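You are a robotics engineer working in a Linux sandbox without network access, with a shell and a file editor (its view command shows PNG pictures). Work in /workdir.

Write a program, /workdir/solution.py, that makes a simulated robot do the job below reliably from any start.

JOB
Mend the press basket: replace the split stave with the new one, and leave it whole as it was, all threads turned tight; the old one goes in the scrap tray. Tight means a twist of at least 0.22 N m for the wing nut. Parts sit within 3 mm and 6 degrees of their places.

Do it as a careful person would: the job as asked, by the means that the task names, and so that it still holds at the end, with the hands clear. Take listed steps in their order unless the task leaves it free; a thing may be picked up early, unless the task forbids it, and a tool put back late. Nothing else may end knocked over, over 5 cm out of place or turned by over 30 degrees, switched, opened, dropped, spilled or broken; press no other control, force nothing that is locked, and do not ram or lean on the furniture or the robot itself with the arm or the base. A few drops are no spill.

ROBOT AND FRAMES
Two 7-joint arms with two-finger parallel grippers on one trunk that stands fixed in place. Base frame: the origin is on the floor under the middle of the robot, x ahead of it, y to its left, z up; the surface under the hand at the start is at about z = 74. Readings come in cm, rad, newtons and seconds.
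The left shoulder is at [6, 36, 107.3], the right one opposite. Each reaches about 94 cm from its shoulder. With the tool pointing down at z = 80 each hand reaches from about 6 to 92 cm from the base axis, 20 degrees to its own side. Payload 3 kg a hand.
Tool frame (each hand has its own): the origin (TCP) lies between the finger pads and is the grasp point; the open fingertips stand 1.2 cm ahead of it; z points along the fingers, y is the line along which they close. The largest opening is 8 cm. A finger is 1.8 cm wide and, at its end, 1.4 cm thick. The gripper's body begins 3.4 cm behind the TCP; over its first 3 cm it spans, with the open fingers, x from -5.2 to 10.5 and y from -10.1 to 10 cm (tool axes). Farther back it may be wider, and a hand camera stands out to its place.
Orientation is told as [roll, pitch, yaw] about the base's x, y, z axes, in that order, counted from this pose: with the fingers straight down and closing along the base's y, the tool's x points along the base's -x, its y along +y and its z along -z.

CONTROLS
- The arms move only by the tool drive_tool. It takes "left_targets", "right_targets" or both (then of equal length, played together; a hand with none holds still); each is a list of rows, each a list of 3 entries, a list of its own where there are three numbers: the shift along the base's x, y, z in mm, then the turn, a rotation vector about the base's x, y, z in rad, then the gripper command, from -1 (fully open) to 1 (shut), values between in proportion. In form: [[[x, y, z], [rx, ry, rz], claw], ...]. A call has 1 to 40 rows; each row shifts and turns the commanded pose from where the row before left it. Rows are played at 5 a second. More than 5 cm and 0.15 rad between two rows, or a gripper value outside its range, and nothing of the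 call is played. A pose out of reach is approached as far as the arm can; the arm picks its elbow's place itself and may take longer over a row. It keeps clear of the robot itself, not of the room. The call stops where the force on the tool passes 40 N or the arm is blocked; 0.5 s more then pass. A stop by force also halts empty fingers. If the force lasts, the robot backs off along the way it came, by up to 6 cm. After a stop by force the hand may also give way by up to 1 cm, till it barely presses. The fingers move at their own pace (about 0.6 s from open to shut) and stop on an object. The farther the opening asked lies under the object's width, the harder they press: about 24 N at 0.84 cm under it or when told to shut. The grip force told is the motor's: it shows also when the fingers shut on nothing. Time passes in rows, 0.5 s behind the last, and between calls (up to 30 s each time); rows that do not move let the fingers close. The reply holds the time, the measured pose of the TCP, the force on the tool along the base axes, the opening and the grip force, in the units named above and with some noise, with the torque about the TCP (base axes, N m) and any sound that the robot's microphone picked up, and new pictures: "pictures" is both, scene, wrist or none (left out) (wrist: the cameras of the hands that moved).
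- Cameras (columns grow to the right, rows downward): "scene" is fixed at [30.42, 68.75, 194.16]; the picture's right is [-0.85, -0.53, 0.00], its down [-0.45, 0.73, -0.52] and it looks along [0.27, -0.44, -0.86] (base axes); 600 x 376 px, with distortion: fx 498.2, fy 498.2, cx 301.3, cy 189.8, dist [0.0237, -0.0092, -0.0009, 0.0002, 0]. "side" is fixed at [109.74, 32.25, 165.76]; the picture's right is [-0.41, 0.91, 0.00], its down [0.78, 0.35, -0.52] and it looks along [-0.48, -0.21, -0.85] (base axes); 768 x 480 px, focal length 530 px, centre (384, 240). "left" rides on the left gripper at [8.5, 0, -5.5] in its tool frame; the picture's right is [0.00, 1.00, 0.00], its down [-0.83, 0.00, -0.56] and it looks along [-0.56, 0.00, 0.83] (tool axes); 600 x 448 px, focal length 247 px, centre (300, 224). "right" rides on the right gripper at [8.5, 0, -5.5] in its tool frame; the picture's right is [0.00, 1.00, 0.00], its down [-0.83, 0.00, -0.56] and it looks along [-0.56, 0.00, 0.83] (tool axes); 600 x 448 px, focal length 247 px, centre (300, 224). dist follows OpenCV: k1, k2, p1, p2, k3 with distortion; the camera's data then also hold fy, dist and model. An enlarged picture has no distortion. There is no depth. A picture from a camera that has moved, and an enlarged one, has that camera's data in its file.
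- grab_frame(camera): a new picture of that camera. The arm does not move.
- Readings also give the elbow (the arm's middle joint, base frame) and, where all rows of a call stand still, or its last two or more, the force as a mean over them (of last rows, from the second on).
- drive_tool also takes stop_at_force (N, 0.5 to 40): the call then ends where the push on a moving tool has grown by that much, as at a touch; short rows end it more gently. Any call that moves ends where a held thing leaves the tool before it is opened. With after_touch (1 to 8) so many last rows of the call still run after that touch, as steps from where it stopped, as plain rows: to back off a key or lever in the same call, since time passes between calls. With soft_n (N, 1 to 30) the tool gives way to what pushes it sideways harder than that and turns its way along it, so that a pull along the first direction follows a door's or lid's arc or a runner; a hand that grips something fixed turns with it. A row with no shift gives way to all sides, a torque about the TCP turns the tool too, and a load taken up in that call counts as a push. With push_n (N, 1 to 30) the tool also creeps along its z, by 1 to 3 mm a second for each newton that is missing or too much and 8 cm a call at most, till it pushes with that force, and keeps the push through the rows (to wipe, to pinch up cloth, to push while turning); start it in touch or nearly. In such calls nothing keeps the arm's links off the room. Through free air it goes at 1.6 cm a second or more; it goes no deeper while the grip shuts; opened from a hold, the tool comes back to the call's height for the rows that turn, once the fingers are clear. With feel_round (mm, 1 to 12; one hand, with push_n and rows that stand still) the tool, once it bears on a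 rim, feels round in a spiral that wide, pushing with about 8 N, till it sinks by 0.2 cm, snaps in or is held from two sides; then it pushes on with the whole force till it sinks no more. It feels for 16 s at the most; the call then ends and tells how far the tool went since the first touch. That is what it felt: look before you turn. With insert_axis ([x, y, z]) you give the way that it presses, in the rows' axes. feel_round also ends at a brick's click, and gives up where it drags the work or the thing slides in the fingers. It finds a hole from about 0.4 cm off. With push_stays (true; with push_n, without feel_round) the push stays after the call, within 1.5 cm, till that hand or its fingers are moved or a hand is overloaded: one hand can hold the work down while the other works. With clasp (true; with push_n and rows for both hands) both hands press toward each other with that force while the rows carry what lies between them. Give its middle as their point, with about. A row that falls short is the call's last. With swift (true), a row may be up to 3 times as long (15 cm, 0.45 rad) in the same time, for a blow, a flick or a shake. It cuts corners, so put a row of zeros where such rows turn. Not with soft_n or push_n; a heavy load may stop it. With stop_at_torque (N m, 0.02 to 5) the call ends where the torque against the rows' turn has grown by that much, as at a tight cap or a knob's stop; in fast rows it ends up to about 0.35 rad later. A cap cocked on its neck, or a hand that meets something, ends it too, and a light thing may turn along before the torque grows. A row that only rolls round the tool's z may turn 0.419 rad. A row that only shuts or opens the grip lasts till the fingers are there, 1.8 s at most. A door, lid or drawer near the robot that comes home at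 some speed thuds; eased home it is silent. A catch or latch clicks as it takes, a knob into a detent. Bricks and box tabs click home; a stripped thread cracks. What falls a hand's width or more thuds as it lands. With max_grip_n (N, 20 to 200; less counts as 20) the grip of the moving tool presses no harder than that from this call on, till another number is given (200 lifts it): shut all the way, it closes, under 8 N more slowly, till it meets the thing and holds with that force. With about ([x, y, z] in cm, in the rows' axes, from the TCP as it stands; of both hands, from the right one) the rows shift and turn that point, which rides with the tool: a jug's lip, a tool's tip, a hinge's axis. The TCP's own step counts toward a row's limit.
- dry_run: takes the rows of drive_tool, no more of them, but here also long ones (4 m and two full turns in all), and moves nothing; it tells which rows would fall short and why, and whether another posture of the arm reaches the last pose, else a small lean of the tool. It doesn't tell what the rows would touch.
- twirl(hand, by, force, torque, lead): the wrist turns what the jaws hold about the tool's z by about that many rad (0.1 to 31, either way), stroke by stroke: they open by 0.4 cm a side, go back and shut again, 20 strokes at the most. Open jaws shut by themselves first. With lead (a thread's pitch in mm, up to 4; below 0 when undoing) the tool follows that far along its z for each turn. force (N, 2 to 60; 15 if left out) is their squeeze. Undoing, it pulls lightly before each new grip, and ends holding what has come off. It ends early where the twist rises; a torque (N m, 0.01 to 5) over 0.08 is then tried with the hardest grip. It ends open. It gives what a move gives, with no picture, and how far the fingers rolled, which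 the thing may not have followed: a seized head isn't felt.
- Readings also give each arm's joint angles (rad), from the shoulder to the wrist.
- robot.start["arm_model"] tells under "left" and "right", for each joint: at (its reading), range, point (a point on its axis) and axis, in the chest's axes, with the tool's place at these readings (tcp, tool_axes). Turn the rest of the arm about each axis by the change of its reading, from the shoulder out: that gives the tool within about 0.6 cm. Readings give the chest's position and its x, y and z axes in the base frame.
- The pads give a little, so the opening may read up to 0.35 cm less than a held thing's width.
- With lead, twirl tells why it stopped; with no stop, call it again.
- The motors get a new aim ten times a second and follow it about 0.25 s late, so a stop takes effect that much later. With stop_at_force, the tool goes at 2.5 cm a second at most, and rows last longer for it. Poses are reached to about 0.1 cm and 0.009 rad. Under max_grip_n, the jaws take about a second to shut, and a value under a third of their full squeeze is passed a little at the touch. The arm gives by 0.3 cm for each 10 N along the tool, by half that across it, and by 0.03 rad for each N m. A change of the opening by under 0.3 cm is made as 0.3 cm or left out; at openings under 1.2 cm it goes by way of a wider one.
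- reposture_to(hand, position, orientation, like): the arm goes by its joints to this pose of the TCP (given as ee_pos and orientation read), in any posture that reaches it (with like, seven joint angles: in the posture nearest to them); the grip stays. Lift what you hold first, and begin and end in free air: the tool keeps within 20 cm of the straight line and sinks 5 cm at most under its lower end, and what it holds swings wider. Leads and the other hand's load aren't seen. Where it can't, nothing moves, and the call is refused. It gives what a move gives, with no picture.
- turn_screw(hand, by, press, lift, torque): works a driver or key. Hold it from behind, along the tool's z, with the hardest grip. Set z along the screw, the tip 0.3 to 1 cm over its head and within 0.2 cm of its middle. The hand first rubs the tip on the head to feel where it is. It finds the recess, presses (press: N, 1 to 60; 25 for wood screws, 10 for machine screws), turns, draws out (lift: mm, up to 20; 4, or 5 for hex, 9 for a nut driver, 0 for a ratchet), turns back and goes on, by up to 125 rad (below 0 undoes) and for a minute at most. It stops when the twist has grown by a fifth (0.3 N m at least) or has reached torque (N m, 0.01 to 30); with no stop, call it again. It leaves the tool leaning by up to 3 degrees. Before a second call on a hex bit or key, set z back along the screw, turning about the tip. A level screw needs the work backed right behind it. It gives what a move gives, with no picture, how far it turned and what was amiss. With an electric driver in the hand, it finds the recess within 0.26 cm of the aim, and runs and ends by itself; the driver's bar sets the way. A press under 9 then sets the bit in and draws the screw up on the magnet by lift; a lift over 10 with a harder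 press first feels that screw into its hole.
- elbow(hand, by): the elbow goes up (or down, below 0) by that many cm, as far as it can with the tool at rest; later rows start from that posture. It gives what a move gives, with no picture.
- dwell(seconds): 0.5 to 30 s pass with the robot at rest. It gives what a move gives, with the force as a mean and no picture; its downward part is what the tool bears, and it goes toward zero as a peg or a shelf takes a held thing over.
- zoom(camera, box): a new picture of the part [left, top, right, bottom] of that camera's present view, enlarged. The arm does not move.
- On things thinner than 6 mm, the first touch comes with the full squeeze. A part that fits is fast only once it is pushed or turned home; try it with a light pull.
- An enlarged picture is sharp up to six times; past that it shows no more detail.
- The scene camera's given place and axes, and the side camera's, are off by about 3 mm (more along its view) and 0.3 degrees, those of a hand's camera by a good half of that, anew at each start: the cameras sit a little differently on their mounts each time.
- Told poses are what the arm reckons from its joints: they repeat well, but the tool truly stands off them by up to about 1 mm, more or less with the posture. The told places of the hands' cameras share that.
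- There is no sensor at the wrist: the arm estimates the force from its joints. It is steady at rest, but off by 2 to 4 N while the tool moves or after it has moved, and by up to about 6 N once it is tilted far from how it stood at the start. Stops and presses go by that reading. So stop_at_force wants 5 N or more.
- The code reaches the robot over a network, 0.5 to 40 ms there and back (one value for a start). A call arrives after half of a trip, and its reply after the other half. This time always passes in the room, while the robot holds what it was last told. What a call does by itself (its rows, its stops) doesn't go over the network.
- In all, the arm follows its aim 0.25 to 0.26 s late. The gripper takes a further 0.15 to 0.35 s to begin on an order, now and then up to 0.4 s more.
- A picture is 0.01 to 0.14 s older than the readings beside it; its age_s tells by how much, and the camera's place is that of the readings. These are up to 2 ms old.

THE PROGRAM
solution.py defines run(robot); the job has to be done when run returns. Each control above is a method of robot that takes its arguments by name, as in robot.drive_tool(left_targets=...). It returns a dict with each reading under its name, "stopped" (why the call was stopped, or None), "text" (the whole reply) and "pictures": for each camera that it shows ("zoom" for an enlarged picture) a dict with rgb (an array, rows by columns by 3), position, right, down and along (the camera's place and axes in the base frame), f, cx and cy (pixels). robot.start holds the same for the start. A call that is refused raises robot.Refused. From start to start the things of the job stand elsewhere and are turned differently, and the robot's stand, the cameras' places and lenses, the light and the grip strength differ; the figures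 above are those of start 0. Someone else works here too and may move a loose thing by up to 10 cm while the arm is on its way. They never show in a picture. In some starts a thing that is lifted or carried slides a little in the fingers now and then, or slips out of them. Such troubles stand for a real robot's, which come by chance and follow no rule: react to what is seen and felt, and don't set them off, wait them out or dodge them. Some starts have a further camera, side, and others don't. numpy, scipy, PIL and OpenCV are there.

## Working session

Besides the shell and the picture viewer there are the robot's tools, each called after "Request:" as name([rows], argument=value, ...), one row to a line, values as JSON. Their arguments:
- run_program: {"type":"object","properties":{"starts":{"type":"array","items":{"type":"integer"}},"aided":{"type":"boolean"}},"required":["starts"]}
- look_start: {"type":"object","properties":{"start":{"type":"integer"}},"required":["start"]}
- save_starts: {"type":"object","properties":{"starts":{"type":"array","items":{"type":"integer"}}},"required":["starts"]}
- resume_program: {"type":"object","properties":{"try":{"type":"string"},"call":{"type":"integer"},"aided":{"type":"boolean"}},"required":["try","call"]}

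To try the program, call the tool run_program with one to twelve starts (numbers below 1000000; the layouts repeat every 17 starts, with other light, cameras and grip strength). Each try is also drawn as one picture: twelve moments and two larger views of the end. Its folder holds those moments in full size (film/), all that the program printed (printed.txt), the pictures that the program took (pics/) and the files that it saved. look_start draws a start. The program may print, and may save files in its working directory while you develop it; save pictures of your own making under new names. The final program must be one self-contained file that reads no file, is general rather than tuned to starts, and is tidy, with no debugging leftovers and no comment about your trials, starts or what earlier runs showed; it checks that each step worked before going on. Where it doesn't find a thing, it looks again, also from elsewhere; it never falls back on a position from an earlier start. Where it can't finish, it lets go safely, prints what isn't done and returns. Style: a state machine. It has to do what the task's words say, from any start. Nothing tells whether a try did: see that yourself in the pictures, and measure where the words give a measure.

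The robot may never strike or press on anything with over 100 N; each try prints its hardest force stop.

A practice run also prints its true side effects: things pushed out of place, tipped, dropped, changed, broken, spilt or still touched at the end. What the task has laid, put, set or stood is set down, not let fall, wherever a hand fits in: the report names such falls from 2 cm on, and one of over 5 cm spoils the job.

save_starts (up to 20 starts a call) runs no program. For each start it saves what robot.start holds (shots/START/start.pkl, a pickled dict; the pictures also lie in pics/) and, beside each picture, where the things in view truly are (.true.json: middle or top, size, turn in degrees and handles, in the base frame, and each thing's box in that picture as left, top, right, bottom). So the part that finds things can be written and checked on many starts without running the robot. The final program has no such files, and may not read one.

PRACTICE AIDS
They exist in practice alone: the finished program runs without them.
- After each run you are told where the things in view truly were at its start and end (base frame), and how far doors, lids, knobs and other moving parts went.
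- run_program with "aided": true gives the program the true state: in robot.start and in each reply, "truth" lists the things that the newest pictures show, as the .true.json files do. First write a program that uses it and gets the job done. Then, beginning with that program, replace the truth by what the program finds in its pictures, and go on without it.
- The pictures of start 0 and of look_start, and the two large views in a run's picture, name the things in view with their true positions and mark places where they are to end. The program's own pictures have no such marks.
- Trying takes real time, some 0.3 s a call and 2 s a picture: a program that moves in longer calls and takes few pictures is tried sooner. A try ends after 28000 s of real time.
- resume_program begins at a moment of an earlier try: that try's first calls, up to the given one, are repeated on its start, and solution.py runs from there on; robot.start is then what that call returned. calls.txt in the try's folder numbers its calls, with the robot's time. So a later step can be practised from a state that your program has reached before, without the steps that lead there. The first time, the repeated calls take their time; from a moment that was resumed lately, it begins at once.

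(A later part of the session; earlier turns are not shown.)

```bash
cd /workdir && cut -c1-230 runs/010_start2/log.txt | sed -n 1,150p
```

```text
== survey
#1 l t 1.4 [52.03, 23.97, 115.92] [0.0, 0.101, 0.004] F [1.9, 0.5, -1.4] T 0.09 w 7.99 q7 0.218   
#2 look survey_views f 247 [('juice pan', [65.0, 11.4, 80.4], -48.0, 0), ('new stave', [48.9, 36.1, 79.8], -99.0, 0), ('top hoop', [65.0, 11.4, 84.6], -48.0, 0), ('wing nut', [59.2, 17.8, 86.6], -48.0, 0), ('wing nut', [70.8, 5.1,
#3 r t 3.3 [52.02, -24.01, 116.03] [0.0, 0.096, 0.003] F [1.0, 1.3, -0.6] T 0.03 w 7.99 q7 0.236   
#4 look survey_views f 247 [('juice pan', [65.0, 11.4, 80.4], -48.0, 0), ('new stave', [48.9, 36.1, 79.8], -99.0, 0), ('top hoop', [65.0, 11.4, 84.6], -48.0, 0), ('wing nut', [59.2, 17.8, 86.6], -48.0, 0), ('wing nut', [70.8, 5.1,
      identify pick_out [65.09, 11.61, 73.62] yaw 132.3 tilt 0.0 sup 0.70 n 3157  3.0s
      identify pick_out [60.56, 4.94, 73.13] yaw 145.5 tilt 0.0 sup 0.17 n 3089  3.0s
      identify pick_out [72.18, 19.07, 74.52] yaw 158.2 tilt 0.0 sup 0.15 n 3137  3.0s
      identify pick_out [64.46, -16.69, 73.61] yaw 93.7 tilt 0.0 sup 0.86 n 434  0.5s
      identify pick_out [93.51, 26.56, 73.53] yaw 95.1 tilt 0.0 sup 0.46 n 407  0.5s
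      identify pick_out [117.81, -8.4, 73.6] yaw 90.9 tilt 0.0 sup 0.38 n 323  0.5s
      identify pick_out [48.94, 36.56, 74.51] yaw 81.1 tilt 0.0 sup 0.82 n 208  0.7s
      identify pick_out [89.17, 31.47, 74.52] yaw 123.0 tilt 0.0 sup 0.29 n 513  0.7s
      identify pick_out [90.06, 20.88, 74.55] yaw -149.5 tilt 0.0 sup 0.27 n 533  0.7s
== unscrew
#5 r t 9.9 [35.94, -45.01, 111.57] [-0.002, 0.005, -0.003] F [0.3, 1.4, -0.7] T 0.02 w 7.99 q7 -0.105   
== calibrate
#6 l t 12.2 [65.11, 11.55, 94.72] [0.0, 0.002, -0.393] F [0.0, 0.3, -1.0] T -0.01 w 7.99 q7 0.07   
#7 look sight f 275 [('juice pan', [65.0, 11.4, 80.4], -48.0, 0), ('new stave', [48.9, 36.1, 79.8], -99.0, 0), ('top hoop', [65.0, 11.4, 84.6], -48.0, 0), ('wing nut', [59.2, 17.8, 86.6], -48.0, 0), ('wing nut', [70.8, 5.1, 86.6],
      fit_shape sight [65.12, 11.58, 74.11] yaw 132.4 tilt 0.0 sup 0.86 n 1235  0.1s
      fit_shape sight [65.12, 11.58, 74.13] yaw 132.4 tilt 0.0 sup 0.86 n 1235  0.1s
#8 l t 14.1 [65.12, 11.56, 94.67] [-0.004, 0.002, -1.693] F [0.9, 1.6, -0.5] T 0.16 w 7.99 q7 -1.161   
#9 look calibrate f 247 [('juice pan', [65.0, 11.4, 80.4], -48.0, 0), ('new stave', [48.9, 36.1, 79.8], -99.0, 0), ('top hoop', [65.0, 11.4, 84.6], -48.0, 0), ('wing nut', [59.2, 17.8, 86.6], -48.0, 0), ('wing nut', [70.8, 5.1, 86
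#10 l t 16.3 [65.08, 11.56, 94.68] [-0.002, 0.0, 0.605] F [0.1, 1.7, -1.2] T 0.13 w 7.99 q7 1.016   
#11 look calibrate f 247 [('juice pan', [65.0, 11.4, 80.4], -48.0, 0), ('new stave', [48.9, 36.1, 79.8], -99.0, 0), ('top hoop', [65.0, 11.4, 84.6], -48.0, 0), ('wing nut', [59.2, 17.8, 86.6], -48.0, 0), ('wing nut', [70.8, 5.1, 8
      fit_shape calibrate [64.96, 11.28, 74.14] yaw 132.3 tilt 0.0 sup 0.87 n 3706 [-0.2606, -0.0374, -0.0194, -0.0007, -0.0036, -0.0014] 0.2s
#12 l t 19.7 [59.18, 17.61, 91.13] [0.002, -0.005, -0.835] F [0.5, 0.3, -0.3] T 0.12 w 7.99 q7 -0.433   
#13 look sight f 293 [('juice pan', [65.0, 11.4, 80.4], -48.0, 0), ('new stave', [48.9, 36.1, 79.8], -99.0, 0), ('top hoop', [65.0, 11.4, 84.6], -48.0, 0), ('wing nut', [59.2, 17.8, 86.6], -48.0, 0), ('wing nut', [70.8, 5.1, 86.6]
      fit_shape sight [64.93, 11.29, 74.16] yaw 132.4 tilt 0.0 sup 0.82 n 1383  0.1s
      fit_shape sight [64.94, 11.28, 74.16] yaw 132.4 tilt 0.0 sup 0.82 n 1382  0.1s
#14 look sight_nut f 753 [('juice pan', [65.0, 11.4, 80.4], -48.0, 0), ('new stave', [48.9, 36.1, 79.8], -99.0, 0), ('top hoop', [65.0, 11.4, 84.6], -48.0, 0), ('wing nut', [59.2, 17.8, 86.6], -48.0, 0), ('wing nut', [70.8, 5.1, 8
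      best_fit measure_on_basket [59.13, 17.65, 85.59] yaw 132.2 tilt 0.0 sup 0.96 n 165  0.1s
#15 l t 21.4 [59.15, 17.68, 91.12] [0.002, 0.004, -0.834] F [1.3, -0.3, 0.6] T 0.07 w 5.61 q7 -0.428   
#16 l t 23.5 [59.13, 17.64, 87.21] [0.002, 0.004, -0.834] F [1.4, 0.9, 0.9] T 0.17 w 5.61 q7 -0.405 {'stop_at_force': 9}  
#17 l t 25.2 [59.19, 17.7, 87.25] [0.002, 0.004, -0.832] F [3.1, 3.8, 0.5] T 0.12 w 1.68 q7 -0.405   
#18 l t 27.8 [59.21, 17.79, 87.29] [0.002, 0.0, 0.871] F [2.5, 3.9, -0.5] T 0.2 w 1.68 q7 1.185 {'stop_at_torque': 1.1}  
#19 l t 29.9 [59.12, 17.64, 91.06] [0.002, 0.0, 0.871] F [0.6, 0.8, -1.7] T 0.13 w 5.58 q7 1.192   
#20 l t 33.0 [59.12, 17.64, 91.19] [-0.002, 0.005, -0.705] F [1.7, 1.4, -0.7] T 0.14 w 5.58 q7 -0.328   
#21 look sight f 293 [('juice pan', [65.0, 11.4, 80.4], -47.0, 0), ('new stave', [48.9, 36.1, 79.8], -99.0, 0), ('top hoop', [65.0, 11.4, 84.6], -47.0, 0), ('wing nut', [59.2, 17.8, 86.6], 50.0, 0), ('wing nut', [70.8, 5.1, 86.6],
      fit_shape sight [64.94, 11.31, 74.17] yaw 132.5 tilt 0.0 sup 0.83 n 1257  0.1s
      fit_shape sight [64.94, 11.31, 74.17] yaw 132.5 tilt 0.0 sup 0.83 n 1257  0.1s
#22 look sight_nut f 759 [('juice pan', [65.0, 11.4, 80.4], -47.0, 0), ('new stave', [48.9, 36.1, 79.8], -99.0, 0), ('top hoop', [65.0, 11.4, 84.6], -47.0, 0), ('wing nut', [59.2, 17.8, 86.6], 50.0, 0), ('wing nut', [70.8, 5.1, 86
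      best_fit measure_on_basket [59.13, 17.65, 85.61] yaw -130.2 tilt 0.0 sup 0.94 n 199  0.1s
#23 l t 34.3 [59.15, 17.63, 91.07] [-0.003, -0.004, -0.694] F [0.2, 1.9, 0.3] T 0.08 w 5.58 q7 -0.323   
#24 l t 36.4 [59.16, 17.67, 87.28] [-0.003, -0.004, -0.694] F [0.1, -0.2, 0.4] T 0.3 w 5.58 q7 -0.311 {'stop_at_force': 9}  
#25 l t 38.3 [59.17, 17.7, 87.29] [-0.003, -0.004, -0.694] F [2.9, 1.6, -0.6] T 0.25 w 4.12 q7 -0.311   
#26 l t 39.6 [59.18, 17.77, 87.33] [-0.003, -0.005, 0.466] F [4.4, 3.2, -0.9] T 0.16 w 4.12 q7 0.784   
#27 l t 43.7 [59.11, 17.76, 87.33] [-0.002, -0.002, -2.683] F [-0.3, 2.1, -0.5] T 0.21 w 4.12 q7 -2.154   
#28 l t 46.0 [59.11, 17.76, 87.4] [-0.002, -0.002, 0.455] F [-2.2, 3.6, 4.2] T -0.02 w 4.12 q7 0.777   
#29 l t 51.1 [59.12, 17.76, 87.35] [-0.002, -0.002, -2.683] F [-1.3, 3.3, -0.7] T 0.13 w 4.12 q7 -2.15   
#30 l t 53.4 [59.11, 17.76, 87.41] [-0.002, 0.0, 0.459] F [-2.3, 3.6, -0.6] T 0.09 w 4.12 q7 0.784   
#31 l t 57.9 [59.12, 17.77, 87.44] [-0.004, 0.0, -2.684] F [-0.5, 2.8, 0.3] T 0.16 w 4.12 q7 -2.147   
#32 l t 60.2 [59.13, 17.76, 87.5] [-0.002, -0.002, 0.461] F [-4.0, 4.2, 2.1] T 0.04 w 4.12 q7 0.789   
#33 l t 65.2 [59.06, 17.72, 87.48] [-0.002, -0.004, -2.686] F [-1.7, 3.7, -1.7] T 0.15 w 4.12 q7 -2.15   
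#34 l t 67.5 [59.18, 17.8, 87.53] [0.0, -0.004, 0.462] F [1.0, 4.0, 1.7] T -0.01 w 4.12 q7 0.794   
#35 l t 72.4 [59.07, 17.76, 87.53] [-0.004, -0.002, -2.679] F [-1.1, 3.2, 3.3] T 0.15 w 4.12 q7 -2.14   
#36 l t 74.8 [59.15, 17.78, 87.6] [-0.002, -0.004, 0.464] F [0.0, 5.5, -1.1] T -0.04 w 4.12 q7 0.796   
#37 l t 79.3 [59.06, 17.77, 87.63] [-0.002, -0.002, -2.684] F [-3.5, 4.6, -0.4] T 0.21 w 4.12 q7 -2.143   
#38 l t 81.7 [59.13, 17.79, 87.67] [0.0, -0.002, 0.461] F [-2.7, 4.2, 1.0] T 0.02 w 4.12 q7 0.796   
#39 l t 86.5 [59.05, 17.74, 87.61] [-0.001, -0.002, -2.686] F [-2.7, 2.6, 0.1] T 0.12 w 4.12 q7 -2.145   
#40 l t 88.8 [59.17, 17.84, 87.7] [0.0, -0.002, 0.466] F [0.2, 4.5, -2.1] T 0.24 w 4.12 q7 0.801   
#41 l t 93.5 [59.07, 17.77, 87.67] [-0.003, -0.004, -2.683] F [-2.4, 5.3, 0.4] T 0.02 w 4.12 q7 -2.142   
#42 l t 95.8 [59.15, 17.81, 87.76] [-0.002, -0.002, 0.464] F [-0.5, 5.6, 2.3] T -0.03 w 4.12 q7 0.798   
#43 l t 96.7 [59.15, 17.81, 87.76] [-0.002, -0.002, 0.464] F [1.2, 4.9, -2.1] T -0.01 w 4.12 q7 0.799   
#44 l t 97.4 [59.15, 17.81, 87.76] [-0.002, -0.002, 0.464] F [-0.5, 5.7, 2.3] T -0.02 w 4.12 q7 0.799   
      -> nut_comes_off False 
#45 l t 102.0 [59.06, 17.76, 87.79] [-0.003, -0.003, -2.683] F [-0.7, 3.3, 1.8] T 0.03 w 4.12 q7 -2.145   
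#46 l t 104.3 [59.17, 17.83, 87.84] [-0.002, -0.003, 0.463] F [-1.4, 4.3, 2.9] T 0.07 w 4.12 q7 0.799   
#47 l t 105.2 [59.17, 17.83, 87.84] [-0.002, -0.003, 0.463] F [0.3, 3.6, -1.6] T 0.1 w 4.12 q7 0.799   
#48 l t 105.9 [59.17, 17.83, 87.84] [-0.002, -0.003, 0.463] F [-1.4, 4.0, 2.4] T 0.12 w 4.12 q7 0.799   
      -> nut_comes_off False 
#49 l t 111.2 [59.08, 17.77, 87.77] [-0.003, -0.004, -2.686] F [-1.4, 2.9, 0.7] T 0.06 w 4.12 q7 -2.15   
#50 l t 113.5 [59.15, 17.81, 87.85] [-0.004, -0.005, 0.461] F [0.8, 4.4, -0.7] T 0.08 w 4.12 q7 0.798   
#51 l t 114.4 [59.15, 17.81, 87.85] [-0.002, -0.005, 0.461] F [2.5, 3.5, -5.1] T 0.07 w 4.12 q7 0.798   
#52 l t 115.1 [59.15, 17.81, 87.85] [-0.002, -0.005, 0.461] F [1.0, 4.2, -0.8] T 0.07 w 4.12 q7 0.798   
      -> nut_comes_off False 
#53 l t 119.7 [59.08, 17.77, 87.88] [-0.002, -0.003, -2.686] F [-1.2, 2.2, 0.8] T 0.17 w 4.12 q7 -2.15   
#54 l t 122.0 [59.14, 17.8, 87.96] [-0.002, -0.004, 0.456] F [-2.0, 4.5, -2.4] T 0.15 w 4.12 q7 0.792   
#55 l t 122.9 [59.14, 17.8, 87.97] [-0.002, -0.004, 0.456] F [-0.2, 4.0, -6.6] T 0.14 w 4.12 q7 0.794   
#56 l t 123.6 [59.14, 17.8, 87.96] [-0.002, -0.004, 0.456] F [-1.9, 4.6, -2.2] T 0.13 w 4.12 q7 0.794   
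      -> nut_comes_off False 
#57 l t 128.2 [59.08, 17.79, 87.91] [-0.005, -0.002, -2.682] F [-2.0, 2.0, 0.5] T 0.2 w 4.12 q7 -2.145   
#58 l t 130.6 [59.14, 17.78, 87.94] [0.002, -0.007, 0.464] F [-1.1, 6.9, -0.6] T 0.24 w 4.12 q7 0.808   
#59 l t 131.5 [59.14, 17.76, 88.08] [0.004, -0.007, 0.464] F [-0.3, 5.1, -1.3] T 0.21 w 4.12 q7 0.808   
#60 l t 133.2 [59.15, 17.65, 89.54] [0.002, -0.007, 0.457] F [-0.3, 1.6, 0.0] T 0.07 w 4.12 q7 0.801 {'stop_at_force': 8}  
      -> nut_comes_off True 
== park_nut
      -> free_spot [66.0, 37.0, 73.62] 
#61 l t 136.1 [65.93, 37.03, 77.69] [-0.002, -0.011, 0.806] F [1.3, 3.7, 0.6] T 0.27 w 4.12 q7 0.719   
#62 look check_hold f 571 [('juice pan', [64.9, 11.5, 80.4], -48.0, 0), ('new stave', [48.9, 36.1, 79.8], -99.0, 0), ('top hoop', [64.9, 11.5, 84.6], -48.0, 0), ('wing nut', [65.9, 37.0, 77.1], 139.0, 1), ('wing nut', [70.7, 5.1, 
      fit_shape check_hold [65.9, 36.89, 76.07] yaw 138.9 tilt 0.8 sup 0.91 n 183  0.0s
      -> check_hold True ([0.14, -0.07, 1.62], [-0.004, -0.007, -1.619])
#63 l t 136.9 [66.08, 37.14, 77.7] [0.0, -0.002, 0.763] F [0.4, -0.3, -2.2] T 0.28 w 4.12 q7 0.675   
#64 l t 138.2 [66.12, 37.15, 76.05] [0.0, -0.002, 0.765] F [-0.4, 1.9, 0.4] T 0.18 w 4.12 q7 0.674 {'stop_at_force': 8}  
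#65 l t 139.8 [66.13, 37.12, 75.77] [0.0, -0.002, 0.765] F [1.1, 0.9, 0.9] T 0.1 w 4.12 q7 0.674 {'stop_at_force': 6} stopped in row 5 (left hand): the force on the tool changed by as much as was asked; the commanded pose now lies
      -> lower 0.5348678085249787 
#66 l t 141.7 [66.14, 37.09, 80.25] [0.0, 0.004, 0.763] F [0.5, 2.1, 0.3] T 0.07 w 5.74 q7 0.675   
== unscrew
== calibrate
#67 l t 145.6 [70.61, 4.99, 91.1] [0.0, 0.009, -0.827] F [2.7, -0.4, -1.7] T 0.11 w 5.74 q7 -0.283   
#68 look sight f 247 [('juice pan', [64.9, 11.5, 80.4], -48.0, 0), ('new stave', [48.9, 36.1, 79.8], -99.0, 0), ('top hoop', [64.9, 11.5, 84.6], -48.0, 0), ('wing nut', [66.1, 37.1, 75.2], 136.0, 0), ('wing nut', [70.7, 5.1, 86.6]
      fit_shape sight [64.88, 11.29, 74.11] yaw 132.3 tilt 0.0 sup 0.86 n 726  0.0s
      fit_shape sight [64.88, 11.29, 74.1] yaw 132.3 tilt 0.0 sup 0.86 n 727  0.0s
#69 look sight_nut f 764 [('juice pan', [64.9, 11.5, 80.4], -48.0, 0), ('new stave', [48.9, 36.1, 79.8], -99.0, 0), ('top hoop', [64.9, 11.5, 84.6], -48.0, 0), ('wing nut', [66.1, 37.1, 75.2], 136.0, 0), ('wing nut', [70.7, 5.1, 8
      best_fit measure_on_basket [70.66, 4.95, 85.57] yaw 132.3 tilt 0.0 sup 0.90 n 168  0.1s
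#70 l t 146.8 [70.66, 4.94, 91.11] [0.0, -0.002, -0.836] F [2.0, 2.2, -0.7] T 0.18 w 5.74 q7 -0.291   
#71 l t 148.9 [70.69, 4.92, 87.3] [0.0, 0.0, -0.836] F [-0.2, 0.6, 0.4] T 0.22 w 5.74 q7 -0.284 {'stop_at_force': 9}  
#72 l t 150.4 [70.78, 5.0, 87.27] [0.0, -0.002, -0.834] F [2.7, 1.6, 0.4] T 0.14 w 1.68 q7 -0.286   
#73 l t 153.0 [70.76, 5.16, 87.31] [0.002, -0.009, 0.866] F [2.3, 4.2, -1.6] T 0.16 w 1.68 q7 1.276 {'stop_at_torque': 1.1}  
#74 l t 155.1 [70.66, 4.93, 91.11] [0.002, -0.009, 0.864] F [0.9, 1.8, -1.1] T 0.09 w 5.58 q7 1.279   
#75 l t 158.2 [70.7, 4.93, 91.18] [0.002, -0.006, -0.714] F [0.1, -0.5, -1.4] T 0.04 w 5.58 q7 -0.188   
#76 look sight f 247 [('juice pan', [64.9, 11.5, 80.4], -48.0, 0), ('new stave', [48.9, 36.1, 79.8], -99.0, 0), ('top hoop', [64.9, 11.5, 84.6], -48.0, 0), ('wing nut', [66.1, 37.1, 75.2], 136.0, 0), ('wing nut', [70.7, 5.1, 86.6]
      fit_shape sight [64.9, 11.3, 74.1] yaw 132.2 tilt 0.0 sup 0.89 n 702  0.0s
      fit_shape sight [64.9, 11.3, 74.1] yaw 132.2 tilt 0.0 sup 0.89 n 702  0.0s
#77 look sight_nut f 753 [('juice pan', [64.9, 11.5, 80.4], -48.0, 0), ('new stave', [48.9, 36.1, 79.8], -99.0, 0), ('top hoop', [64.9, 11.5, 84.6], -48.0, 0), ('wing nut', [66.1, 37.1, 75.2], 136.0, 0), ('wing nut', [70.7, 5.1, 8
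      best_fit measure_on_basket [70.66, 4.94, 85.61] yaw -130.5 tilt 0.0 sup 0.97 n 201  0.1s
#78 l t 159.4 [70.7, 4.95, 91.15] [-0.007, -0.004, -0.702] F [0.7, -0.5, -0.4] T 0.01 w 5.58 q7 -0.183   
#79 l t 161.6 [70.7, 4.96, 87.35] [-0.005, 0.005, -0.701] F [-0.1, 2.2, 0.3] T 0.23 w 5.58 q7 -0.176 {'stop_at_force': 9}  
#80 l t 163.4 [70.74, 5.0, 87.34] [-0.004, 0.005, -0.701] F [2.8, 3.1, 0.1] T 0.25 w 4.12 q7 -0.176   
#81 l t 164.7 [70.75, 5.07, 87.36] [-0.004, 0.003, 0.34] F [1.3, 5.3, 0.8] T 0.11 w 4.12 q7 0.777   
#82 l t 169.7 [70.66, 5.05, 87.31] [-0.005, -0.002, -2.801] F [-0.8, 4.5, 0.1] T 0.09 w 4.12 q7 -2.105   
#83 l t 172.1 [70.71, 5.07, 87.39] [-0.007, 0.0, 0.347] F [0.1, 4.3, -0.8] T 0.13 w 4.12 q7 0.782   
#84 l t 176.7 [70.65, 5.03, 87.43] [-0.007, 0.004, -2.801] F [-2.5, 4.1, 0.8] T 0.02 w 4.12 q7 -2.103   
#85 l t 179.0 [70.73, 5.06, 87.49] [-0.007, 0.0, 0.349] F [-3.0, 4.0, 2.2] T 0.01 w 4.12 q7 0.78   
#86 l t 184.1 [70.58, 4.99, 87.43] [-0.01, 0.002, -2.796] F [-1.2, 4.5, -0.1] T 0.19 w 4.12 q7 -2.1   
#87 l t 186.4 [70.75, 5.08, 87.47] [-0.007, -0.001, 0.353] F [2.7, 3.3, -0.6] T 0.2 w 4.12 q7 0.782   
#88 l t 190.8 [70.65, 5.04, 87.57] [-0.007, 0.0, -2.8] F [1.0, 4.0, -1.2] T 0.06 w 4.12 q7 -2.108   
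#89 l t 193.1 [70.72, 5.04, 87.63] [-0.005, 0.0, 0.342] F [-2.3, 4.7, -0.4] T 0.11 w 4.12 q7 0.771   
#90 l t 198.2 [70.68, 5.02, 87.61] [-0.007, 0.005, -2.801] F [0.5, 5.2, 0.2] T 0.14 w 4.12 q7 -2.108   
#91 l t 200.5 [70.72, 5.04, 87.68] [-0.007, 0.006, 0.34] F [-1.4, 4.1, -0.6] T -0.01 w 4.12 q7 0.768   
#92 l t 205.5 [70.6, 5.0, 87.64] [-0.005, 0.002, -2.799] F [-1.0, 3.4, -1.2] T 0.06 w 4.12 q7 -2.108   
#93 l t 207.8 [70.75, 5.07, 87.72] [-0.005, -0.002, 0.347] F [5.4, 1.4, 0.7] T 0.2 w 4.12 q7 0.778   
#94 l t 212.7 [70.59, 5.0, 87.67] [-0.009, 0.004, -2.801] F [-1.8, 4.3, -0.5] T 0.25 w 4.12 q7 -2.108   
#95 l t 215.1 [70.77, 5.09, 87.72] [-0.007, -0.002, 0.348] F [4.6, 2.3, -0.3] T 0.08 w 4.12 q7 0.775   
#96 l t 216.0 [70.77, 5.09, 87.72] [-0.007, -0.002, 0.348] F [6.5, 1.1, -4.3] T 0.08 w 4.12 q7 0.775   
#97 l t 216.7 [70.77, 5.09, 87.72] [-0.009, -0.002, 0.348] F [5.0, 1.8, -0.3] T 0.08 w 4.12 q7 0.775   
      -> nut_comes_off False 
#98 l t 221.3 [70.64, 5.03, 87.76] [-0.009, 0.003, -2.801] F [-0.3, 4.0, -0.6] T 0.02 w 4.12 q7 -2.11   
#99 l t 223.6 [70.72, 5.08, 87.81] [-0.007, -0.001, 0.34] F [1.2, 2.4, 0.2] T 0.09 w 4.12 q7 0.77   
#100 l t 224.6 [70.72, 5.08, 87.81] [-0.007, 0.0, 0.34] F [-0.7, 4.3, -0.9] T 0.09 w 4.12 q7 0.77   
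#101 l t 225.3 [70.72, 5.08, 87.81] [-0.007, 0.0, 0.342] F [-1.4, 4.6, 0.1] T 0.11 w 4.12 q7 0.771   
      -> nut_comes_off False 
#102 l t 229.9 [70.6, 5.02, 87.81] [-0.009, 0.004, -2.798] F [-3.2, 3.8, -0.9] T 0.24 w 4.12 q7 -2.107   
#103 l t 232.2 [70.75, 5.05, 87.87] [-0.009, 0.0, 0.351] F [4.5, 4.0, 0.2] T 0.04 w 4.12 q7 0.778   
#104 l t 233.2 [70.75, 5.05, 87.87] [-0.009, 0.0, 0.351] F [5.7, 3.3, -1.5] T 0.04 w 4.12 q7 0.778   
#105 l t 233.9 [70.75, 5.05, 87.87] [-0.009, 0.0, 0.351] F [5.0, 3.9, 0.2] T 0.03 w 4.12 q7 0.778   
      -> nut_comes_off False 
#106 l t 238.9 [70.68, 5.04, 87.9] [-0.007, -0.002, -2.798] F [1.7, 4.6, 0.8] T 0.03 w 4.12 q7 -2.112   
#107 l t 241.2 [70.7, 5.04, 87.98] [-0.007, 0.004, 0.34] F [-2.4, 5.5, 0.3] T 0.14 w 4.12 q7 0.768   
#108 l t 242.2 [70.7, 5.04, 87.98] [-0.007, 0.004, 0.34] F [-1.2, 4.9, -3.1] T 0.17 w 4.12 q7 0.768   
```

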